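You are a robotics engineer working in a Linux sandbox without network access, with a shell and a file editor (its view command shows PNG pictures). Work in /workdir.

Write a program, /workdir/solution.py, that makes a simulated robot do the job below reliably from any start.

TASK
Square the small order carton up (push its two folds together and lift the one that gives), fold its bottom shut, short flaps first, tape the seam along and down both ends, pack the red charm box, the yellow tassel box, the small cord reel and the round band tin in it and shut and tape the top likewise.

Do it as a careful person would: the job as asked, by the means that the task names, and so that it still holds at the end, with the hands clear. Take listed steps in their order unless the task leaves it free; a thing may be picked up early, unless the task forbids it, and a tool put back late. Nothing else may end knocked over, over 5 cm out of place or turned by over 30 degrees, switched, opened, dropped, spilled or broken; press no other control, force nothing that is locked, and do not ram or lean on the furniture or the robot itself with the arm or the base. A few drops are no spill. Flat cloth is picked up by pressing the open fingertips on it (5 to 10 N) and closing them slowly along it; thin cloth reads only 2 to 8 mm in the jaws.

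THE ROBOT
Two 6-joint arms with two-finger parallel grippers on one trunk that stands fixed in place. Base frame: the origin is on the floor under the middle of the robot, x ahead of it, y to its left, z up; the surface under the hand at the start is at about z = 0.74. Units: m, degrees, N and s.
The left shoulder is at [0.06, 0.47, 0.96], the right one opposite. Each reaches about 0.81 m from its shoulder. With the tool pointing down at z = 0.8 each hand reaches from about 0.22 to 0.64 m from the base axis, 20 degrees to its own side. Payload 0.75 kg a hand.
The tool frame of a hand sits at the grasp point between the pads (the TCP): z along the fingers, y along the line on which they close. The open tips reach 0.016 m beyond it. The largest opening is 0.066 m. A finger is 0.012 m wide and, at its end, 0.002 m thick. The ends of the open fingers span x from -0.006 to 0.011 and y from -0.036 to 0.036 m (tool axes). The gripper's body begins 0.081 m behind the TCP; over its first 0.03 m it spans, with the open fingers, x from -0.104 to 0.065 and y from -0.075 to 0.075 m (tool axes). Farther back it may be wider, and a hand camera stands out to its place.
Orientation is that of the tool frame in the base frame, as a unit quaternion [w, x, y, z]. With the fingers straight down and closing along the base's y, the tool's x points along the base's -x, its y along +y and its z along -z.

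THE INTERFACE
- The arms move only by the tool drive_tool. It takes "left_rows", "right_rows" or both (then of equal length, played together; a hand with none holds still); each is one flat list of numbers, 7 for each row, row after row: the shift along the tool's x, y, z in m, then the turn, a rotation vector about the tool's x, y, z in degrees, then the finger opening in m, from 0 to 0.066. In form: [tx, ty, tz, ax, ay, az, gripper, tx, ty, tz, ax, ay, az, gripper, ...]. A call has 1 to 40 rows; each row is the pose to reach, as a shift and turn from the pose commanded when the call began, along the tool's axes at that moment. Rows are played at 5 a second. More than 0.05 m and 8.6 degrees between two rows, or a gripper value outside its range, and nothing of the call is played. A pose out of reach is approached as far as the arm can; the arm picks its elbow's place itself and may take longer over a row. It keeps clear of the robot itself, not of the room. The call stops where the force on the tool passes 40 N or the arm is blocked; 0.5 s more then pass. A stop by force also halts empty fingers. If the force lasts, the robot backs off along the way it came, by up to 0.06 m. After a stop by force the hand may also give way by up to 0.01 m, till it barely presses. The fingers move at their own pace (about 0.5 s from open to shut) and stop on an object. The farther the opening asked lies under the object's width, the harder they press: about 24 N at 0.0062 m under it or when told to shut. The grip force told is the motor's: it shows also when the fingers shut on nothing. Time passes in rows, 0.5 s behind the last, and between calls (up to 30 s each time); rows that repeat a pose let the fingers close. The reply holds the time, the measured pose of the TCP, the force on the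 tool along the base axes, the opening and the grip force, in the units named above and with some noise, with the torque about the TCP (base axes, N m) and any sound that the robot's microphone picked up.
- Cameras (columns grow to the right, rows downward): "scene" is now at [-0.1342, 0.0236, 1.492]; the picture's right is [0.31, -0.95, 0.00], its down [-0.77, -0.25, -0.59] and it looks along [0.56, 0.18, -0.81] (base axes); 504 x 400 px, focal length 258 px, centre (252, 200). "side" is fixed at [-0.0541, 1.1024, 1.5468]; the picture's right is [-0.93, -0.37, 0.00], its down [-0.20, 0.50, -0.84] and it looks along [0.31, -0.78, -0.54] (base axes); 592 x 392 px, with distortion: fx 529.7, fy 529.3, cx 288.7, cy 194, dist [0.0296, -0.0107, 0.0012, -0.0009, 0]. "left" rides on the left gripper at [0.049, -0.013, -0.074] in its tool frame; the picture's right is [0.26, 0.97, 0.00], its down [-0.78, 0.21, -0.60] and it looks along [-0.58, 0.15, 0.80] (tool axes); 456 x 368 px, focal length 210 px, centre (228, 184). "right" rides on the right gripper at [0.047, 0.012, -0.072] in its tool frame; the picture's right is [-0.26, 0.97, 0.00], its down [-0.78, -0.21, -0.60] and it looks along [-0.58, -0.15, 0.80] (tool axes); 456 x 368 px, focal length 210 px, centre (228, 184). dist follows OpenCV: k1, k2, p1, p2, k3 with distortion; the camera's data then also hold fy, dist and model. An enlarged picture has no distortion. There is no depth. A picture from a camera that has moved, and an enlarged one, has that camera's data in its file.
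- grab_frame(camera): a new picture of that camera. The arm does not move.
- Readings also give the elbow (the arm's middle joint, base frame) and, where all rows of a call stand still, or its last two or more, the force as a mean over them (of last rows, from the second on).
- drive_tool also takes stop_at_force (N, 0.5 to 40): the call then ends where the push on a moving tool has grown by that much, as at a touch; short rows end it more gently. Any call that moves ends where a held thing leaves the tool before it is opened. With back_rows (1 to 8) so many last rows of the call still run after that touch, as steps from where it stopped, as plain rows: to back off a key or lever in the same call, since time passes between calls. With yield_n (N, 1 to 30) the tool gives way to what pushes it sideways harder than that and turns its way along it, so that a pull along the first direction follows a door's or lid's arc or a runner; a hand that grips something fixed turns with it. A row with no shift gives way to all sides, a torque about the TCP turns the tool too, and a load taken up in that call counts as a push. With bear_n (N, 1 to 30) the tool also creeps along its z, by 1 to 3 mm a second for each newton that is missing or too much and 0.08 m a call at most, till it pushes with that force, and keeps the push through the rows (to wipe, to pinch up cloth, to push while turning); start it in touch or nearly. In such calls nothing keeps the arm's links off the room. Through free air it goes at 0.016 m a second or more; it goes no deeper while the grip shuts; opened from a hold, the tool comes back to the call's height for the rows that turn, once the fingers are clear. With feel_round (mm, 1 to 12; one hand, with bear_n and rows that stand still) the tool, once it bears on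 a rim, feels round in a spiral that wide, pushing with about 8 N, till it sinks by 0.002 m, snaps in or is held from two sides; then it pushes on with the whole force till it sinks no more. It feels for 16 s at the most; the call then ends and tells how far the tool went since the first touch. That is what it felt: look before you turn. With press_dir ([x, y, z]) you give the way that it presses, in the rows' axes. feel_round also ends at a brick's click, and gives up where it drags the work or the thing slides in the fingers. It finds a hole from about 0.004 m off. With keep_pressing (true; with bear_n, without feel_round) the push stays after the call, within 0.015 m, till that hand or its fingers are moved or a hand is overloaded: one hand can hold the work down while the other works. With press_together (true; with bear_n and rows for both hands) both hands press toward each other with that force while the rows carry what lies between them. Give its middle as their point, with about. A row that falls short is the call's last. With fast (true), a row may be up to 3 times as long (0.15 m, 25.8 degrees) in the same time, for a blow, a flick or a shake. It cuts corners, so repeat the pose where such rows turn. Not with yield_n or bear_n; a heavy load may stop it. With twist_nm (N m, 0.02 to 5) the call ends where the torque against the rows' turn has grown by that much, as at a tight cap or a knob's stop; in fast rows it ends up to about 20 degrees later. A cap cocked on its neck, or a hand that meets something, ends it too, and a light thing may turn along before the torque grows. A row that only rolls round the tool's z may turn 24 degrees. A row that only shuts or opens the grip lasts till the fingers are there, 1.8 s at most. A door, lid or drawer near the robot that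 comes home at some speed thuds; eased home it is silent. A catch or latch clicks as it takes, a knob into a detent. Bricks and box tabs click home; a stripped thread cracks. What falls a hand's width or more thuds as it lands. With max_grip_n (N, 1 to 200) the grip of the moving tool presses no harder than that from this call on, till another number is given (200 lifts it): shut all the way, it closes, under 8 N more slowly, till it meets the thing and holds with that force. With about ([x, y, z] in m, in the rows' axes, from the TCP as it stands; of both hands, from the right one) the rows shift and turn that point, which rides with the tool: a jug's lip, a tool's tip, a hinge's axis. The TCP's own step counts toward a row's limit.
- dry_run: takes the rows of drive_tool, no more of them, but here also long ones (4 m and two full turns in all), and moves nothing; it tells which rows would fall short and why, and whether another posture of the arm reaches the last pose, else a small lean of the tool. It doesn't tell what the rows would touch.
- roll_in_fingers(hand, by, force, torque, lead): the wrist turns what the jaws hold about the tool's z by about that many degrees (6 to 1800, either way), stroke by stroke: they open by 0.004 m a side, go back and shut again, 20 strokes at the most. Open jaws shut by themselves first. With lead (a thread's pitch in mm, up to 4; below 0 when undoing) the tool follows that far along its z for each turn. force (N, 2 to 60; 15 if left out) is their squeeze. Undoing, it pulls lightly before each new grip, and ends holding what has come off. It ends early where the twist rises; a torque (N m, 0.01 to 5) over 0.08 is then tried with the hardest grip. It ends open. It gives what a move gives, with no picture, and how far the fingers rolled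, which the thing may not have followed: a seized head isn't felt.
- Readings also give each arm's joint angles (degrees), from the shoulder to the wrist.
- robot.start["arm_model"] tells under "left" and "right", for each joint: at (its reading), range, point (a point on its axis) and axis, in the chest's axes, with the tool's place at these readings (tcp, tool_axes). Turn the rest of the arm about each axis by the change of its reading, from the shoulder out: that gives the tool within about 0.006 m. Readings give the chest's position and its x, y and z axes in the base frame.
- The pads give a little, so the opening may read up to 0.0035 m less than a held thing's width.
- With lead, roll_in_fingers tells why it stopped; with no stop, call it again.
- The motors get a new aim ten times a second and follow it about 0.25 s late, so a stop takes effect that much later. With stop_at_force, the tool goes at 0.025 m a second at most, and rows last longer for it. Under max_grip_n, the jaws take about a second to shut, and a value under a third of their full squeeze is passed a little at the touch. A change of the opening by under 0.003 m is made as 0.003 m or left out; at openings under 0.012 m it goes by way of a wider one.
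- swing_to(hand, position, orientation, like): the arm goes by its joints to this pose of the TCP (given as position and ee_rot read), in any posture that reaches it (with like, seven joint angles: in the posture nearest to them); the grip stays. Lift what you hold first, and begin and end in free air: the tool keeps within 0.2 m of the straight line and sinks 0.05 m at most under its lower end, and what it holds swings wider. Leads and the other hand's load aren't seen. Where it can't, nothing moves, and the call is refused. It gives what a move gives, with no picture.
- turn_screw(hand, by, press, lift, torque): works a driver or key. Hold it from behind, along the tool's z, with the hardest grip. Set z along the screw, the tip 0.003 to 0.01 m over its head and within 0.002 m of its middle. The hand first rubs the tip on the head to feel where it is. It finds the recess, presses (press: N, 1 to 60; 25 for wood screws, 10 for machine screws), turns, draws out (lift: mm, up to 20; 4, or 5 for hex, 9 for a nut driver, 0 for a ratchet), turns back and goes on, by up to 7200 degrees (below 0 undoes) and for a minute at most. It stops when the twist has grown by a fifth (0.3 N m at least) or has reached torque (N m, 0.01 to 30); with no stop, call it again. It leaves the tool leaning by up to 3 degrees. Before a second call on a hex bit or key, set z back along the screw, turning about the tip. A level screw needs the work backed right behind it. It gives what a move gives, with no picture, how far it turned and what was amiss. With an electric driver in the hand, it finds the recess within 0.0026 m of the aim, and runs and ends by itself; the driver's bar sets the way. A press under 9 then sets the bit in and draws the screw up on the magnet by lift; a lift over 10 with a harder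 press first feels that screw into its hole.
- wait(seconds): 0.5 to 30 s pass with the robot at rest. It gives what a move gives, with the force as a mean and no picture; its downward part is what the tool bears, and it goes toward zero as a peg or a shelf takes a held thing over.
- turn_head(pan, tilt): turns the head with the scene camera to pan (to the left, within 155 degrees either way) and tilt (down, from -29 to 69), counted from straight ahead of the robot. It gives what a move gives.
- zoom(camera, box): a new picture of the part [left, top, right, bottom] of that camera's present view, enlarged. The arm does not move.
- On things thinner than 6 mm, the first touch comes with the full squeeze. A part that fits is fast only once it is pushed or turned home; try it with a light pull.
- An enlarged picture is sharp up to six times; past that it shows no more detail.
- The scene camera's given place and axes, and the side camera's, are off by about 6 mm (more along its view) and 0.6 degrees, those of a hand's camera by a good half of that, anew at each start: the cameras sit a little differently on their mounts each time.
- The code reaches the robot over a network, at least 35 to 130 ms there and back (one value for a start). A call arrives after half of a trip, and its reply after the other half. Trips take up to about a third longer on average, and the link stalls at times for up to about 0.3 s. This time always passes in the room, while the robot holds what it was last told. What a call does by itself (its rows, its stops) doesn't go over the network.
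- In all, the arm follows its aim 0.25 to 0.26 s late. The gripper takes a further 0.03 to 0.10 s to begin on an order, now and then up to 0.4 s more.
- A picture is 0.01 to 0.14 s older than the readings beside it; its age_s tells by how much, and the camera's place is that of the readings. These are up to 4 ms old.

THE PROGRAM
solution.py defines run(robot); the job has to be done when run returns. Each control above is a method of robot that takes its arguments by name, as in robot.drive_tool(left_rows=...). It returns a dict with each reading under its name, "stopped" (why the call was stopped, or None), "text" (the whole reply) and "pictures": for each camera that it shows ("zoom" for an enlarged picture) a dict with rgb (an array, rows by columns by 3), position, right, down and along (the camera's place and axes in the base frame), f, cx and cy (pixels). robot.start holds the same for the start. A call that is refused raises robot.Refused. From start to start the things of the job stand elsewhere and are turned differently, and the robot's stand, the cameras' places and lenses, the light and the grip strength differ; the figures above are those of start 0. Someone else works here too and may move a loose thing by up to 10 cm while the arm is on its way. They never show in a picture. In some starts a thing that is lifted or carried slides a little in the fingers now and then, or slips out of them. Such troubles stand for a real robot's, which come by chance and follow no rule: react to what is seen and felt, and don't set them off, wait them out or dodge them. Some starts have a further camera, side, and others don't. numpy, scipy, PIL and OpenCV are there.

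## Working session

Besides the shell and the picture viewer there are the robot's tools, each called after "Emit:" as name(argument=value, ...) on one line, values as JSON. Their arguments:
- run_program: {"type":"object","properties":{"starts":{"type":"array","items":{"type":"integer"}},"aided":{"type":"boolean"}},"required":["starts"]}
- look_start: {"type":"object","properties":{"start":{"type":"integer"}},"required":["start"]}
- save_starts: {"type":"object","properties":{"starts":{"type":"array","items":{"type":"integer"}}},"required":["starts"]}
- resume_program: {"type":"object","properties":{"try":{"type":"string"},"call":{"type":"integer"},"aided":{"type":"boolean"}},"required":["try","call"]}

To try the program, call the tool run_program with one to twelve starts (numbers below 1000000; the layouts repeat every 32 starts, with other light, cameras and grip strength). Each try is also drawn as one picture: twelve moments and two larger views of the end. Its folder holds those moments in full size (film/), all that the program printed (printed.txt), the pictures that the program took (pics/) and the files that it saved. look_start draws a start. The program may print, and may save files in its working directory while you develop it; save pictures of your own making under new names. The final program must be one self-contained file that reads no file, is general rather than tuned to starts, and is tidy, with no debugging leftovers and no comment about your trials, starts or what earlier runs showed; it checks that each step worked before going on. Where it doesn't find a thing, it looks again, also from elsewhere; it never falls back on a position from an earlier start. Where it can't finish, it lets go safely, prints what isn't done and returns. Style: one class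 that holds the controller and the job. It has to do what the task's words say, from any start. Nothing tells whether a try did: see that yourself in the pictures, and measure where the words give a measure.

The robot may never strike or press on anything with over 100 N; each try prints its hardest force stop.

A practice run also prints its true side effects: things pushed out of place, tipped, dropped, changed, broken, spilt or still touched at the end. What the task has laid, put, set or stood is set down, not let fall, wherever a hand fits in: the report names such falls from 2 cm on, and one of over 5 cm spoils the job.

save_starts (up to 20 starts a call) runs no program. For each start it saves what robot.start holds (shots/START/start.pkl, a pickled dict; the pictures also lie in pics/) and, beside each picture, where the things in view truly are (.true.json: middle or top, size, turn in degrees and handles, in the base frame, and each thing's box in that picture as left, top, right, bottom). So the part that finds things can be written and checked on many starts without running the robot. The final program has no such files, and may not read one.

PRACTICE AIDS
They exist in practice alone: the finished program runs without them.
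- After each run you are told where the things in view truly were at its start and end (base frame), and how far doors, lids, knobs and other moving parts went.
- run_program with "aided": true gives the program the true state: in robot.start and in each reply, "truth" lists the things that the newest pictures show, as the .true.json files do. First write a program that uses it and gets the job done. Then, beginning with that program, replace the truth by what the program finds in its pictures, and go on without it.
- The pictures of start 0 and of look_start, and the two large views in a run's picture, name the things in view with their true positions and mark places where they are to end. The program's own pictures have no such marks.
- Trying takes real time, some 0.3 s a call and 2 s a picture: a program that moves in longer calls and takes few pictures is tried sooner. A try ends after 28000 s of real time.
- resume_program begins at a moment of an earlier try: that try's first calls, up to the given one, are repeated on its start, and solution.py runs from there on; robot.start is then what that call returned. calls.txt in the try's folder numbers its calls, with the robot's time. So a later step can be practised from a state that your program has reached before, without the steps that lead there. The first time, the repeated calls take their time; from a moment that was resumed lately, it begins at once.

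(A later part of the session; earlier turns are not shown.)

```bash
cd /workdir && cat src/ctrl.py
```

```text
    # ---------------------------------------------------------------- readings and moves

    def call(self, name, **arguments):
        reply = getattr(self.robot, name)(**arguments)
        if 'left_position' in reply:
            self.now = reply
        return reply

    def pose(self, hand):
        w, x, y, z = self.now[hand + '_ee_rot']
        return vec(*self.now[hand + '_position']), Rotation.from_quat([x, y, z, w]).as_matrix()

    def joints(self, hand):
        return posture(hand, *self.pose(hand))

    def force(self, hand):
        return vec(*self.now[hand + '_force'])

    def width(self, hand):
        return self.now[hand + '_finger_gap']

    def tip(self, hand):
        p, R = self.pose(hand)
        return p + TIP * R[:, 2]

    def rebase(self, hand):
        """Takes the measured pose as the one aimed at, as the robot does after a stop."""
        self.sent[hand] = self.pose(hand)
        self.goal[hand] = Way(*self.pose(hand))
        self.lead[hand], self.strain[hand] = np.zeros(6), np.zeros(6)

    def anchor(self, hand):
        """Books what a free hand is off its goal as an offset, which later moves make up for."""
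        (p, R), (p0, R0), goal = self.pose(hand), self.sent[hand], self.goal[hand]
        self.sent[hand] = p0 + p - goal.p, R @ goal.R.T @ R0

    def command(self, hand, before, q, strain):
        """The pose to command so that the arm gets from one posture to the next against friction and load."""
        change = q - before
        self.lead[hand] = np.clip(self.lead[hand] + 4 * change, -DRAG, DRAG)
        return forward(hand, q + self.lead[hand] + strain)

    def play(self, tracks, **options):
        """Plays equally long lists of (position, orientation, opening); returns why it stopped, if it did."""
        rows, last = [], {h: self.sent[h] for h in tracks}
        for row in zip(*tracks.values()):
            row = dict(zip(tracks, row))
            parts = int(max(max(norm(row[h][0] - last[h][0]) / 0.048, norm(rotvec(last[h][1].T @ row[h][1])) / 8.3) for h in row)) + 1
            rows += [{h: (*between(last[h], row[h], (k + 1) / parts), row[h][2]) for h in row} for k in range(parts)]
            last = row
        while rows:
            count = 1
            while count < min(40, len(rows)) and all(norm(rotvec(self.sent[h][1].T @ rows[count][h][1])) < 150 for h in tracks):
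                count += 1
            part, rows, lists = rows[:count], rows[count:], {}
            for h in tracks:
                p0, R0 = self.sent[h]
                lists[h + '_rows'] = [round(float(v), 5) for p, R, gap in (row[h] for row in part)
                                      for v in (*(R0.T @ (p - p0)), *rotvec(R0.T @ R), np.clip(gap, 0, OPEN))]
                self.sent[h], self.gap[h] = part[-1][h][:2], part[-1][h][2]
            reply = self.call('drive_tool', **lists, **options)
            if reply['stopped'] or 'out of reach' in reply['text']:
                for h in tracks:
                    self.rebase(h)
            if reply['stopped']:
                return reply['stopped']
        return None

    def go(self, step=0.03, hold=0, left=None, right=None, **options):
        """Moves one hand or both in straight lines through waypoints, by about step per row."""
        ways = {h: [w] if isinstance(w, Way) else list(w) for h, w in (('left', left), ('right', right)) if w}
        tracks = {h: [] for h in ways}
        at = {h: posture(h, *self.goal[h][:2]) for h in ways}
        for k in range(max(map(len, ways.values()))):
            to = {h: w[min(k, len(w) - 1)] for h, w in ways.items()}
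            count = int(max(max(norm(to[h].p - self.goal[h].p) / step, norm(rotvec(self.goal[h].R.T @ to[h].R)) / 6.5) for h in ways) - 1e-3) + 1
            for h, way in to.items():
                strain = np.zeros(6)
                if way.force is not None:
                    strain = np.degrees(torques(h, posture(h, way.p, way.R), way.force, way.at) / STIFFNESS)
                gap = (tracks[h][-1][2] if tracks[h] else self.gap[h]) if way.gap is None else way.gap
                for s in np.arange(1, count + 1) / count:
                    q = posture(h, *between(self.goal[h], way, s))
                    q = np.clip(at[h] + wrap(q - at[h]), LOWEST - vec(2, 5, 4, 3, 12, 2), HIGHEST + 1)
                    tracks[h].append((*self.command(h, at[h], q, self.strain[h] + s * (strain - self.strain[h])), gap))
                    at[h] = q
                self.goal[h], self.strain[h] = way, strain
        return self.play({h: t + t[-1:] * hold for h, t in tracks.items()}, **options)

    def settle(self, *hands, tolerance=0.002):
        """Brings free hands exactly to their goals."""
        for _ in range(2):
            off = [h for h in hands if norm(self.pose(h)[0] - self.goal[h].p) > tolerance]
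            for h in off:
                self.anchor(h)
            if off:
                self.go(**{h: self.goal[h] for h in off})

    def grip(self, hand, gap, **options):
        goal = self.goal[hand]
        return self.go(hold=2, **{hand: goal._replace(gap=gap)}, **options)

    def press(self, hand, direction, force, rows=7, **options):
        """Creeps along a direction till the hand bears on something with this force."""
        self.go(hold=rows, bear_n=force, press_dir=list(self.sent[hand][1].T @ direction), **{hand: self.goal[hand]}, **options)
        self.rebase(hand)

    def travel(self, hand, way):
        """Moves a free hand to a waypoint by its joints, round whatever is in the way."""
        end = posture(hand, way.p, way.R)
        if slack(end) < -3:
            raise Trouble(f'the {hand} hand cannot reach its place')
        if way.gap is not None:
            self.gap[hand] = way.gap
        for _ in range(3):
            chain = self.route(hand, posture(hand, *self.goal[hand][:2]), end)
            if chain is None:
                raise Trouble(f'the {hand} hand has no free way')
            track = []
            for a, b in zip(chain, chain[1:]):
                p, R = forward(hand, np.linspace(a, b, 21))
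                speed = max(np.linalg.norm(np.diff(p, axis=0), axis=1).max() / 0.038, np.abs(b - a).max() / 200,
                            np.linalg.norm(rotvec(R[:-1].transpose(0, 2, 1) @ R[1:]), axis=1).max() / 7)
                qs = np.linspace(a, b, int(20 * speed) + 2)
                track += [(*self.command(hand, q0, q1, 0), self.gap[hand]) for q0, q1 in zip(qs, qs[1:])]
            self.goal[hand], self.strain[hand] = Way(way.p, way.R), np.zeros(6)
            if not self.play({hand: track + track[-1:]}):
                return self.anchor(hand)
            self.go(**{hand: moved(self.goal[hand], 0.04 * Z)})
        raise Trouble(f'the {hand} hand is blocked')

    def balls(self, hand):
        return np.vstack([hand_shape(self.gap[hand]), *self.load[hand]])

    def clearance(self, hand, qs, boxes):
        """How far each of these postures keeps from the boxes and from the other arm."""
        centres, radii = arm_shape(hand, qs, self.balls(hand))
        others, sizes = arm_shape(OTHER[hand], self.joints(OTHER[hand]), self.balls(OTHER[hand]))
        apart = (np.linalg.norm(centres[:, :, None] - others[0], axis=-1) - sizes).min(-1)
        for box in boxes:
            apart = np.minimum(apart, box_distance(centres, box))
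        return (apart - radii).min(-1)

    def route(self, hand, start, end, margin=0.035):
        """The shortest chain of postures found from start to end that keeps clear of everything."""
        boxes = self.obstacles()
        ends = [(forward(hand, q), min(margin, self.clearance(hand, q, boxes)[0]) - 0.003) for q in (start, end)]

        def free(chain):
            qs = np.vstack([np.linspace(a, b, int(np.abs(b - a).max() / 3) + 2) for a, b in zip(chain, chain[1:])])
            gone = np.cumsum(np.abs(np.diff(qs, axis=0, prepend=qs[:1])) @ vec(8, 8, 6, 2, 3, 2) / 1000)
            need = np.minimum(margin, np.minimum(ends[0][1] + 0.1 * gone, ends[1][1] + 0.1 * (gone[-1] - gone)))
            return (self.clearance(hand, qs, boxes) >= need).all()

        def length(chain):
            return sum(np.max(np.abs(b - a) * vec(1.5, 1.5, 1.5, 1, 1, 1)) for a, b in zip(chain, chain[1:]))

        def near(p, R, size):
            away = unit(shoulder(hand) - p) * rng.random() + Z * rng.random() - R[:, 2] * rng.random() + 0.4 * rng.normal(size=3)
            return posture(hand, p + size * rng.random() * unit(away), R)

        if free([start, end]):
            return [start, end]
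        rng, best = np.random.default_rng(0), None
        for attempt in range(1500):
            if best and attempt > 250:
                break
            size = 0.15 + 0.25 * rng.random()
            vias = [near(*pose, size) for pose, _ in ends]
            middle = (vias[0] + vias[1]) / 2 + rng.normal(size=6) * vec(20, 15, 15, 15, 15, 15) + vec(15 * SIDE[hand], -15, 0, 0, 0, 0)
            vias = [vias[:1], vias[1:], vias, [middle], [vias[0], middle, vias[1]]][attempt % 5]
            chain = [start, *vias, end]
            if min(map(slack, vias)) >= 0 and (not best or length(chain) < length(best)) and free(chain):
                best = chain
        return best
```

```bash
cd /workdir && cat src/job.py
```

```text
DOWN = aim(0, 0, 180)
FOLD = 0.205  # half the length of the flat carton
END, WALL = 0.122, 0.0868  # half the outer length and width of the squared carton
RIM = {'bottom': 0.927, 'top': 0.843}  # height of the walls' upper edge, by the side that is up
FOLDING = vec(0.385, 0.025, 0), 100.0  # where the carton stands, and its yaw
TAPING = (vec(0.395, -0.07, 0), 148.0), (vec(0.387, -0.085, 0), 144.0), (vec(0.38, -0.1, 0), 139.0)
RED, YELLOW, REEL, TIN, GUN = 'red charm box', 'yellow tassel box', 'small cord reel', 'round band tin', 'tape gun'
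SIZE = {RED: vec(0.11, 0.052, 0.036), YELLOW: vec(0.125, 0.045, 0.032), REEL: vec(0.054, 0.054, 0.038),
        TIN: vec(0.054, 0.054, 0.03), GUN: vec(0.307, 0.125, 0.058)}
GRASP_HEIGHT = 0.027
# The tape gun's axes run from handle to roller, to the left and up, as it lies on the table.
ROLL = vec(0.0345, 0.009, 0)  # from the middle of the gun
ROLLER = vec(0.1415, -0.053, 0)
HANDLE = vec(-0.0355, -0.017, 0)
GUN_TOOL = frame(vec(sin(50), 0, -cos(50)), -Y)  # the hand, once the gun has sagged against it
GUN_TCP = vec(-0.1866, 0.0353, -0.008)  # from the roller


class Job:
    """Squares, shuts, tapes and packs the carton. Its axes are u, along it to the left, and n, across it and away."""

    def __init__(self, robot):
        self.robot, self.now = robot, robot.start
        self.sent, self.goal, self.lead, self.strain = {}, {}, {}, {}
        for hand in HANDS:
            self.rebase(hand)
        self.gap = {hand: OPEN for hand in HANDS}
        self.load = {hand: [] for hand in HANDS}
        self.stance, self.centre, self.yaw = 'flat', vec(0.42, 0, TABLE), 90.0
        self.things = {}  # middle and yaw of what lies on the table
        self.leaflet = block((0.6, -0.45, 0.7), (1.0, 0.35, 1.05))
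        self.taping = TAPING[0]
#CTRL
    def obstacles(self):
        boxes = [block((0.15, -1, 0), (1.2, 1, TABLE)), block((-0.4, -0.7, 0), (0.18, 0.7, 0.83)),
                 self.leaflet, block((0.6, 0.25, 0.7), (0.9, 0.65, 0.88)),
                 block((-0.5, -1.2, 0), (1.2, -0.66, 2))]
        half = {'flat': (FOLD, 0.137, 0.008), 'lying': (0.14, 0.137, 0.177)}.get(self.stance, (END, WALL + 0.01, RIM.get(self.stance, 0) + 0.087 - TABLE))
        boxes.append((vec(*self.centre[:2], TABLE), turn(Z, self.yaw), vec(*half)))
        return boxes + [(middle, turn(Z, yaw), SIZE[name] / 2) for name, (middle, yaw) in self.things.items()]

    def both(self, ways, **options):
        """Moves both hands through a list of (left, right) waypoints."""
        return self.go(left=[w[0] for w in ways], right=[w[1] for w in ways], **options)

    def off_goal(self, hand):
        return norm(self.pose(hand)[0] - self.goal[hand].p)

    def park(self, *hands):
        for hand in hands:
            self.travel(hand, Way(vec(0.33, 0.4 * SIDE[hand], 1.12), DOWN))

    def approach(self, ways):
        for hand, way in zip(HANDS, ways):
            self.travel(hand, way)

    def at(self, along, across, up=0.0):
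        return self.centre + heading(self.yaw) * along + heading(self.yaw - 90) * across + Z * up
#SEE
    # ---------------------------------------------------------------- squaring

    def pusher(self, tip, tilt, force=None):
        """The left fingertips, side by side against the left fold."""
        return tip_at(tip, turn(Z, self.yaw - 90) @ turn(X, -tilt) @ frame(-Z, X), 0.04, force)

    def lifter(self, tip, swivel, tilt, force=None):
        """The lower right fingertip against the right fold; unswivelled, the upper one reaches over the carton."""
        R = turn(Z, self.yaw - 90 + swivel) @ turn(X, tilt) @ DOWN
        return Way(tip - TIP * R[:, 2] + R[:, 1] * OPEN / 2 + heading(self.yaw) * 0.008 * sin(swivel), R, OPEN, force, tip)

    def lifter_tip(self):
        return self.tip('right') - self.pose('right')[1][:, 1] * OPEN / 2

    def touch_table(self, hand, tip):
        """Lowers a hand till it bears on the table; returns the height that its fingertip then reads."""
        for _ in range(2):
            self.press(hand, -Z, 4, rows=11)
            self.note('touch', tip()[2])
            if tip()[2] < TABLE + 0.012:
                return tip()[2] - TABLE
        raise Trouble(f'the {hand} hand did not get down to the table')

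    def square(self):
        """Pushes the folds together, lifts the right one and bends the walls past square, so that they spring back to it."""
        def beside(up):
            return self.pusher(self.at(FOLD + 0.02, 0, up), 16), self.lifter(self.at(-FOLD - 0.015, 0, up), -85, 22)

        self.approach(beside(0.08))
        self.find_carton()
        self.both([beside(0.05), beside(0.02)])
        self.settle(*HANDS)
        ground = self.touch_table('left', partial(self.tip, 'left')), self.touch_table('right', self.lifter_tip)
        u = heading(self.yaw)
        self.both([(self.pusher(self.at(FOLD + 0.006, 0, ground[0]), 16, -20 * u - 5 * Z),
                    self.lifter(self.at(-FOLD, 0, ground[1]), -85, 22, 20 * u - 3 * Z))], step=0.006, hold=2)
        left, right = (self.tip('left') - self.centre) @ u, (self.lifter_tip() - self.centre) @ u + 0.008
        self.note('folds', left, right, ground)
        if abs(left - right - 2 * FOLD - 0.006) > 0.025:
            raise Trouble('the fingertips missed the folds')
        slide = np.clip(self.at(left - 0.125, 0)[1] - 0.01, 0, 0.18)

        def opened(angle):
            shift = np.interp(angle, [22, 65], [0, -slide])
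            tilt = np.interp(angle, [48, 85], [16, 46])
            across, down = unit(vec(0.24 + 0.17 * cos(angle), 0.17 * sin(angle)))
            push = min(20, 3.4 / (sin(angle) * across - cos(angle) * down))
            rise = 0.006 * (sin(tilt) - sin(16)) + np.interp(angle, [15, 25], [0, 0.002])
            fold = self.at(right + shift + 0.17 * (1 - cos(angle)), 0, ground[1] + 0.17 * sin(angle) + np.interp(angle, [40, 85], [0.002, -0.018]))
            return (self.pusher(self.at(left + shift, 0, ground[0] + rise), tilt, -push * across * u + Z * np.interp(angle, [15, 25], [-2, 0])),
                    self.lifter(fold, np.interp(angle, [25, 70], [-85, 0]), np.interp(angle, [60, 85], [22, 30]), push * (across * u - down * Z)))

        for angles in ((6, 12, 17, 22), (30, 40, 50), (60, 70, 78, 85)):
            self.both([opened(a) for a in angles], step=0.012, hold=1)
            self.note('opened', angles[-1])
            if max(map(self.off_goal, HANDS)) > 0.03:
                raise Trouble('a fingertip slipped off its fold')
        self.press('right', -Z, 8, keep_pressing=True)
        self.go(step=0.02, left=[moved(self.goal['left'], shift) for shift in (0.02 * u + 0.015 * Z, 0.13 * u + 0.2 * Z)])
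        self.rebase('right')
        corner = self.lifter_tip() + 0.005 * u
        height = corner[2] - TABLE - 0.002

        def leaning(angle, up):
            return self.lifter(corner - u * height * cos(angle) + Z * (height * (sin(angle) - 1) + up), 0, np.interp(angle, [114, 140], [30, 35]))

        self.go(step=0.01, hold=1, right=[leaning(a, -0.004) for a in (96, 102, 108, 114, 122, 130, 139)])
        self.note('leaning')
        self.call('wait', seconds=10)
        self.go(step=0.015, right=[leaning(a, 0.01) for a in range(130, 60, -10)] + [moved(leaning(70, 0.05), -0.05 * u)])
        self.stance, self.centre = 'lying', self.at(left - slide - 0.11, 0, 0.0885)
        self.find_carton()

    # ---------------------------------------------------------------- carrying the carton

    @staticmethod
    def clamp(middle, yaw, roll, left_tilt, right_tilt, force=0.0, out=0.0):
        """Fingertips against both ends: the open left ones steer the carton, and the shut right ones are its pivot."""
        u = heading(yaw)
        reach = u * (END + 0.003 + out)
        return (tip_at(middle + reach, turn(u, roll) @ aim(yaw + 180, left_tilt, 180), 0.06, -force * u),
                tip_at(middle - reach, aim(yaw, right_tilt, -90 if right_tilt > 45 else 180), 0.0, force * u))

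    def carry(self, force, poses):
        """Clamps the carton by its ends, takes it through poses of the clamp and lets go."""
        first, last = poses[0], poses[-1]
        self.approach(self.clamp(first[0] + 0.03 * Z, *first[1:], out=0.035))
        self.both([self.clamp(*first, out=0.02)])
        self.settle(*HANDS)
        self.both([self.clamp(*first, force=force)], step=0.005, hold=2)
        self.note('clamped')
        if abs(norm(self.tip('left') - self.tip('right')) - 2 * END - 0.006) > 0.025:
            raise Trouble('the hands missed the ends of the carton')
        for pair in zip(poses, poses[1:]):
            self.both([self.clamp(*[a + (b - a) * s for a, b in zip(*pair)], force=force) for s in np.arange(1, 7) / 6], step=0.02)
            self.note('carried')
        self.both([self.clamp(last[0] - 0.004 * Z, *last[1:], force=5)], step=0.005, hold=2)
        self.both([self.clamp(*last, out=0.01), self.clamp(*last, out=0.03), self.clamp(last[0] + 0.03 * Z, *last[1:], out=0.035)], step=0.012)

    def set_down(self, stance, place, yaw):
        self.stance, self.centre, self.yaw = stance, vec(*place[:2], RIM[stance]), yaw
        self.find_carton()

    def stand_up(self):
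        """Rolls the lying carton a quarter turn onto its top flaps."""
        place, yaw = FOLDING
        start, end = self.at(0, 0, 0.035), place + 0.877 * Z + heading(yaw - 90) * 0.035
        self.carry(10, [(start, self.yaw, 90, 90, 78), (start + 0.13 * Z, self.yaw, 90, 90, 82),
                        (end + 0.09 * Z, yaw, 180, 90, 82), (end, yaw, 180, 108, 80)])
        self.set_down('bottom', place, yaw)

    def slide(self, place, yaw):
        """Slides the standing carton along the table, then turns it."""
        def pose(centre, yaw):
            return vec(*centre[:2], RIM[self.stance] - 0.02) - heading(yaw - 90) * 0.02, yaw, 0, 6, 6

        self.carry(8, [pose(self.centre, self.yaw), pose(place, self.yaw), pose(place, yaw)])
        self.set_down(self.stance, place, yaw)

    def swivel(self):
        self.slide(*self.taping)

    def turn_over(self):
        """Turns the carton from its top flaps onto its taped bottom."""
        place, yaw = FOLDING
        self.slide(self.taping[0], yaw)
        start, high = self.at(0, 0, -0.073), place + 0.96 * Z
        self.carry(10, [(start, self.yaw, 180, 115, 72), (start + 0.07 * Z, self.yaw, 180, 100, 80), (high, yaw, 180, 90, 80),
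                        (high, yaw, 90, 90, 80), (high, yaw - 5, 0, 90, 80), (place + 0.816 * Z, yaw - 5, 0, 79, 63)])
        self.set_down('top', place, yaw - 5)

    # ---------------------------------------------------------------- flaps

    def fold_short_flaps(self):
        """Each hand braces an end wall with one finger and bends its flap in with the other, far enough for it to stay flat."""
        def astride(hand, tilt, gap, out, up):
            R = aim(self.yaw + 90 + 90 * SIDE[hand], tilt, 90 * SIDE[hand])
            return tip_at(self.at(SIDE[hand] * (END + out), 0, up) + R[:, 1] * np.sign(R[2, 1]) * gap / 2, R, gap)

        def pair(*pose):
            return [astride(hand, *pose) for hand in HANDS]

        self.approach(pair(50, OPEN, 0.06, 0))
        bent = pair(35, OPEN, 0.004, -0.04)
        self.both([pair(50, OPEN, 0.04, -0.005), pair(50, OPEN, 0.004, -0.015), bent], step=0.012, hold=1)
        self.note('shorts in')
        free = HANDS if self.stance == 'bottom' else ('right',)  # the packed things lie under the left top flap
        for gap in (0.045, 0.02):
            for _ in range(2):
                if not self.go(step=0.008, hold=4, **{hand: astride(hand, 28, gap, 0.003, -0.05) for hand in free}):
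                    break
        self.note('shorts bent')
        self.call('wait', seconds=12)
        self.both([bent, pair(50, OPEN, 0.01, 0), pair(50, OPEN, 0.04, 0.03)], step=0.015)
        self.find_carton()

    def on_flap(self, side, along, angle, R, force=0.0, radius=0.062, out=0.003):
        """Shut fingertips on the outer face of the far (side 1) or near (-1) long flap, folded in by this angle."""
        outward = side * heading(self.yaw - 90)
        edge, face = Z * cos(angle) - outward * sin(angle), outward * cos(angle) + Z * sin(angle)
        return tip_at(self.at(along, side * WALL, 0.002) + edge * radius + face * out, R, 0.0, -face * force)

    def fold_near_flap(self):
        """The left fingers, astride the far flap, brace the carton and keep the left short flap down."""
        def hold(up, out, force=0.0):
            return tip_at(self.at(0.075, WALL + out - 0.025, up), aim(self.yaw + 180, 55, 180), 0.05, -force * heading(self.yaw - 90) - 0.5 * force * Z)

        def push(angle, force=0.0, out=0.003):
            return self.on_flap(-1, 0.06, angle, aim(self.yaw - 80, np.interp(angle, [0, 90], [55, 40]), 90), force, out=out)

        start = 0 if self.stance == 'bottom' else -50
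        self.approach((moved(hold(0.07, 0.02), 0.08 * heading(self.yaw)), push(start, out=0.035)))
        self.go(step=0.012, left=[hold(0.07, 0.02), hold(0, 0.015), hold(-0.006, 0.002)])
        self.note('held')
        self.both([(hold(-0.006, 0.002, 6 * cos(a)), push(a, 6)) for a in range(start, 90, 10)] + [(hold(-0.006, 0.002), push(90, 9))], step=0.012, hold=2)
        self.note('near down')
        self.call('wait', seconds=12)
        self.go(step=0.015, right=[push(a, out=0.008) for a in (75, 60, 45)] + [push(30, out=0.04)])
        self.go(step=0.015, left=[hold(0, 0.015), hold(0.06, 0.02), moved(hold(0.08, 0.02), 0.08 * heading(self.yaw))])
        self.find_carton()

    def fold_far_flap(self):
        def push(angle, force=0.0, out=0.003):
            return self.on_flap(1, 0.03, angle, aim(self.yaw + 102, np.interp(angle, [0, 90], [55, 40]), 90), force, out=out)

        def brace(force=0.0, out=0.003):
            return self.on_flap(-1, 0.03, 0, aim(self.yaw - 90, 24, 90), force, -0.012, out)

        self.approach((push(0, out=0.03), brace(out=0.03)))
        self.both([(push(a, 6), brace(6 * cos(a))) for a in range(0, 90, 10)] + [(push(90, 9), brace())], step=0.012, hold=2)
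        self.note('far down')
        self.call('wait', seconds=12)
        self.both([(push(a, out=0.008), brace(out=0.01)) for a in (75, 60, 45)] + [(push(30, out=0.05), brace(out=0.04))], step=0.015)
        self.find_carton()

    def hold_flaps_shut(self):
        """The open left fingers come down on both sprung long flaps and press them flat."""
        def tent(angle, force=0.0, up=0.0):
            return tip_at(self.at(0.05, 0, 0.004 + 0.064 * cos(angle) + up), aim(self.yaw + 180, 32, 180), min(OPEN, 2 * (WALL - 0.064 * sin(angle))), -force * Z)

        self.travel('left', tent(50, up=0.07))
        self.go(left=tent(50, up=0.035))
        self.settle('left')
        self.go(step=0.008, hold=1, left=[tent(*pose) for pose in ((50, 0), (60, 3), (75, 6), (90, 10), (90, 14))])
        self.note('tent')
        self.find_carton()

    def flare_near_flap(self):
        """Bends the near top flap outward, to make room for a hand in the carton."""
        n = heading(self.yaw - 90)

        def brace(up, out, force=0.0):
            return tip_at(self.at(0.02, WALL - 0.004 - out + OPEN / 2, up), aim(self.yaw + 180, 17, 180), OPEN, force * n)

        def pull(angle, force=0.0, radius=0.062, out=0.008):
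            return self.on_flap(-1, 0.01, -angle, aim(self.yaw, 10, 180), -force, radius, -out)

        self.approach((brace(0.12, 0.022), pull(0, radius=0.125, out=0.03)))
        self.both([(brace(0.025, 0.022), pull(0, out=0.03)), (brace(0.025, 0), pull(0, out=0.014))], step=0.015)
        self.both([(brace(0.025, 0, 5), pull(a, 5, 0.062 + a * 1e-4, 0.006)) for a in range(10, 90, 10)], step=0.012, hold=2)
        self.note('flared')
        self.call('wait', seconds=12)
        self.go(step=0.015, right=[pull(a, out=0.012) for a in (65, 50, 35)] + [pull(15, radius=0.13)])
        self.go(left=[brace(0.025, 0.02), brace(0.13, 0.02)])
        self.find_carton()

    # ---------------------------------------------------------------- taping

    def gun_grasp(self, up=0.0, gap=0.045):
        """The hand over the gun's handle, turned off it as little as the wrist's range demands."""
        middle, yaw = self.things[GUN]
        tip = vec(*middle[:2], TABLE + 0.01) + turn(Z, yaw) @ HANDLE
        options = [turn(Z, yaw + twist) @ turn(X, 0.6 * twist) @ aim(0, pitch) for twist in (0, 3, -3, 6, -6, 9, -9) for pitch in (22, 14)]
        R = max(options, key=lambda R: min(4, *(slack(posture('right', *tip_at(tip + z * Z, R)[:2])) for z in (0, 0.17))))
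        return tip_at(tip + up * Z, R, gap)

    def take_gun(self):
        self.find(GUN)
        self.travel('right', self.gun_grasp(0.09))
        self.find(GUN, 'right')
        self.go(right=self.gun_grasp(0.05))
        self.settle('right')
        self.go(step=0.015, right=self.gun_grasp())
        self.settle('right')
        self.grip('right', 0.0, max_grip_n=200)
        self.call('wait', seconds=1)
        self.note('gun gripped')
        if not 0.014 < self.width('right') < 0.026:
            raise Trouble("the hand missed the tape gun's handle")
        self.go(step=0.02, hold=3, right=self.gun_grasp(0.17, 0.0))
        self.gun_place = self.things.pop(GUN)
        self.load['right'] = [[*GUN_TOOL.T @ (vec(*ball[:3]) - GUN_TCP), ball[3]]
                              for ball in ((0, 0, 0, 0.035), (-0.05, 0.02, 0, 0.04), (-0.107, 0.062, 0, 0.06), (-0.28, 0.036, 0, 0.025))]
        self.gun_tcp = GUN_TCP

    def return_gun(self):
        self.park('left')
        self.things[GUN] = self.gun_place
        path = [self.gun_grasp(*pose) for pose in ((0.17, 0.0), (0.002, 0.0), (0.002, 0.05), (0.1, 0.05))]
        del self.things[GUN]
        self.travel('right', path[0])
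        self.go(step=0.012, hold=2, right=path[1])
        self.go(hold=3, right=path[2])
        self.go(step=0.02, right=path[3])
        self.things[GUN], self.load['right'] = self.gun_place, []

    def roller_at(self, along, up, lean, force=(0, 0)):
        """The gun with its roller in the plane of the seam, leaning toward u and pushing with a force along u and up."""
        u = heading(self.yaw)
        nose, side = -Z * cos(lean) - u * sin(lean), np.cross(Z, u)
        G = np.column_stack([nose, np.cross(side, nose), side])
        roller = self.at(along, 0, up)
        return Way(roller + G @ self.gun_tcp, G @ GUN_TOOL, 0.0, force[0] * u + force[1] * Z, roller)

    def roll(self, *poses):
        """Takes the roller through poses; returns whether tape was heard coming off the roll."""
        self.go(step=0.01, hold=1, right=[self.roller_at(*pose) for pose in poses])
        self.note('roll', poses[-1][:2])
        return 'heard: rip' in self.now['text']

    def tape(self):
        """Lays the tape up the far end, along the seam and down the near end, then draws the gun away to part it."""
        self.travel('right', self.roller_at(-0.15, 0.04, 5))
        self.find_roller()
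        self.go(right=[self.roller_at(-0.152, 0, 0), self.roller_at(-0.15, -0.06, -5)])
        self.settle('right')
        self.roll((-0.134, -0.06, -5, (7, 0)), (-0.134, 0, -3, (7, 0)), (-0.134, 0.02, 0, (3, 0)), (-0.13, 0.04, 3), (-0.106, 0.036, 3))
        self.settle('right')
        self.roll((-0.106, 0.008, 0))
        self.roll((-0.106, 0.014, 0, (0, -8)), (-0.025, 0.014, 0, (2, -8)))
        edge = tip_at(self.at(0, 0.075, 0.003), aim(-88, 38, 180), 0.0, -12 * Z)
        self.go(left=moved(self.goal['left'], 0.05 * Z + 0.02 * heading(self.yaw)))
        self.travel('left', moved(edge, 0.035 * Z))
        self.go(step=0.01, hold=1, left=edge)
        self.roll(*[(along, 0.014, lean, (2, -8)) for along, lean in ((0, 5), (0.05, 12), (0.112, 20))])
        self.roll((0.135, 0.02, 30), (0.148, 0.012, 54), (0.145, -0.008, 56))
        self.roll((0.134, -0.012, 56, (-7, 0)), (0.134, -0.06, 56, (-7, 0)))
        self.roll((0.15, -0.04, 54), (0.155, 0.025, 48), (0.145, 0.1, 28))
        self.go(left=moved(edge, 0.06 * Z))

    # ---------------------------------------------------------------- the things to pack

    def grasp(self, name, middle=None):
        """The hand that takes a thing, and its waypoint: across a box, or leaning toward a round thing."""
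        middle, yaw = self.things[name][0] if middle is None else middle, self.things[name][1]
        hand = 'left' if name in (RED, YELLOW) else 'right'
        p, outward = vec(*middle[:2], TABLE + GRASP_HEIGHT), azimuth(middle - shoulder(hand))
        if hand == 'right':
            options = [aim(outward + twist, 32, 180) for twist in (0, 15, -15, 30, -30, 45, -45, 60, -60)]
        else:
            options = [turn(heading(outward - 90), lean) @ frame(-Z, heading(yaw + side)) for lean in (0, 6, 12, 18) for side in (90, -90)]
            options.sort(key=lambda R: R[2, 0] > 0.03)
        boxes = [box for box in self.obstacles()[1:] if box[0] is not self.things[name][0]]

        def worth(R):
            qs = np.array([posture(hand, p + z * Z, R) for z in (0, 0.08)])
            centres, radii = arm_shape(hand, qs, hand_shape(OPEN))
            return min(4, *map(slack, qs)) + 400 * min(0.008, *((box_distance(centres, box) - radii).min() for box in boxes))

        return hand, Way(p, max(options, key=worth), OPEN)

    def pick(self, name):
        self.find(name)
        hand, way = self.grasp(name)
        self.travel(hand, moved(way, 0.08 * Z))
        self.find(name, hand)
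        hand, way = self.grasp(name)
        self.go(**{hand: moved(way, 0.045 * Z)})
        self.settle(hand)
        self.go(step=0.012, **{hand: way})
        self.note('at', name)
        self.grip(hand, 0.0, max_grip_n=12)
        self.call('wait', seconds=1)
        self.note('gripped', name)
        if abs(self.width(hand) - SIZE[name][1]) > 0.007:
            raise Trouble(f'the hand missed the {name}')
        return hand, way._replace(gap=0.0)

    def free_room(self, name, middle):
        """How far a thing at this place would keep from the room that the work needs, and from the other things."""
        length, width, _ = SIZE[name]
        points = middle + np.outer(np.linspace(-1, 1, 3) * (length - width) / 2, heading(self.things[name][1]))
        radius = width / 2 * (1 if length == width else 1.3)
        needed = [(vec(*place[:2], TABLE), turn(Z, yaw), vec(END + 0.03, WALL + 0.03, 1)) 
                  for place, yaw in (FOLDING, self.taping, (self.taping[0], 100), (self.taping[0], 125))]
        needed += [(self.at(side * FOLD, 0), turn(Z, self.yaw), vec(0.04, reach, 1)) for side, reach in ((1, 0.045), (-1, 0.03))]
        others = [(m, turn(Z, yaw), SIZE[other] / 2) for other, (m, yaw) in self.things.items() if other != name]
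        others.append((self.centre, turn(Z, self.yaw), vec(FOLD - 0.015, 0.125, 1)))
        return [min(box_distance(points, box).min() for box in boxes) - radius for boxes in (needed, others)]

    def make_room(self):
        """Chooses where to tape, and moves aside what lies at the folds or where the carton is to stand."""
        def room(place, yaw):
            gun, gun_yaw = self.things[GUN]
            roll = box_distance(gun + turn(Z, gun_yaw) @ ROLL, (place + TABLE * Z, turn(Z, yaw), vec(END, WALL, 1))) - 0.055
            return min(0.025, roll, box_distance(place + 0.9 * Z - 0.27 * heading(yaw), self.leaflet))

        self.taping = max(TAPING, key=lambda choice: room(*choice))
        for name in (RED, YELLOW, REEL, TIN):
            middle = self.things[name][0]
            if self.free_room(name, middle)[0] >= 0:
                continue
            places = [vec(x, y, middle[2]) for x in np.arange(max(0.27, self.centre[0] - 0.15), min(self.leaflet[0][0] - self.leaflet[2][0] - 0.06, 0.59), 0.01)
                      for y in np.arange(0.1, 0.5, 0.01) * np.sign(middle[1] - self.centre[1])]
            place = max(places, key=lambda p: min(0, *(self.free_room(name, p) - vec(0.012, 0.03))) - 0.02 * norm(p - middle))
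            hand, way = self.pick(name)
            there = Way(vec(*place[:2], way.p[2]), way.R, 0.0)
            if hand == 'right':
                there = self.grasp(name, place)[1]._replace(gap=0.0)
            self.note('aside', name, middle, place)
            up = 0.05 * Z
            self.go(step=0.02, **{hand: [moved(way, up), moved(there, up)]})
            self.go(step=0.01, hold=1, **{hand: moved(there, -0.002 * Z)})
            self.grip(hand, OPEN)
            self.go(**{hand: Way(there.p + 0.08 * Z, there.R)})
            self.things[name] = place, self.things[name][1]
            self.park(hand)

    def pack(self, name):
        """The boxes go side by side at the left end, and the round things on top of the red one."""
        self.park('right' if name in (RED, YELLOW) else 'left')
        hand, taken = self.pick(name)
        self.go(step=0.02, **{hand: moved(taken, 0.08 * Z)})
        del self.things[name]
        self.load[hand] = [[x, 0, 0.005, 0.032] for x in np.linspace(-1, 1, 3) * (SIZE[name][0] - 0.05) / 2]
        self.find_carton()
        u = heading(self.yaw)
        along, across, base, lean = {YELLOW: (0.03, 0.035, 0, 22), RED: (0.03, -0.028, 0, -8), TIN: (0.06, -0.028, 0.036, 0), REEL: (0.001, -0.028, 0.036, 0)}[name]
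        pitch = np.degrees(np.arctan2(taken.R[2, 0], -taken.R[2, 2]))
        R = turn(u, -lean) @ aim(self.yaw + (180 if hand == 'left' else 0), -pitch, 180)
        way = Way(self.at(along, across, -0.0955 + base + GRASP_HEIGHT + SIZE[name][1] / 2 * sin(abs(lean))), R, 0.0)
        above = moved(way, 0.19 * Z - 0.015 * heading(self.yaw - 90))
        self.travel(hand, above)
        self.go(step=0.02, **{hand: moved(way, 0.04 * Z)})
        self.settle(hand)
        self.go(step=0.008, hold=1, **{hand: moved(way, -0.002 * Z)})
        self.note('placed', name)
        self.grip(hand, min(OPEN, SIZE[name][1] + 0.012))
        self.load[hand] = []
        self.go(step=0.015, **{hand: [Way(way.p + 0.04 * Z, R), Way(above.p, R)]})

    def plan(self):
        def shutting(side):
            return [(f'fold the short {side} flaps', self.fold_short_flaps), (f'fold the near {side} flap', self.fold_near_flap),
                    (f'turn the carton for taping the {side}', self.swivel), (f'fold the far {side} flap', self.fold_far_flap),
                    (f'hold the {side} shut', self.hold_flaps_shut), ('take the tape gun', self.take_gun),
                    (f'tape the {side}', self.tape), ('put the tape gun back', self.return_gun)]

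        return [('find the things', self.survey), ('make room', self.make_room), ('square the carton', self.square),
                ('stand the carton up', self.stand_up), *shutting('bottom'), ('turn the carton over', self.turn_over),
                ('open the top wide', self.flare_near_flap),
                *[(f'pack the {name}', partial(self.pack, name)) for name in (YELLOW, RED, TIN, REEL)], *shutting('top'),
                ('clear the hands', partial(self.park, *HANDS))]

    def run(self):
        for _, step in self.plan():
            step()
```

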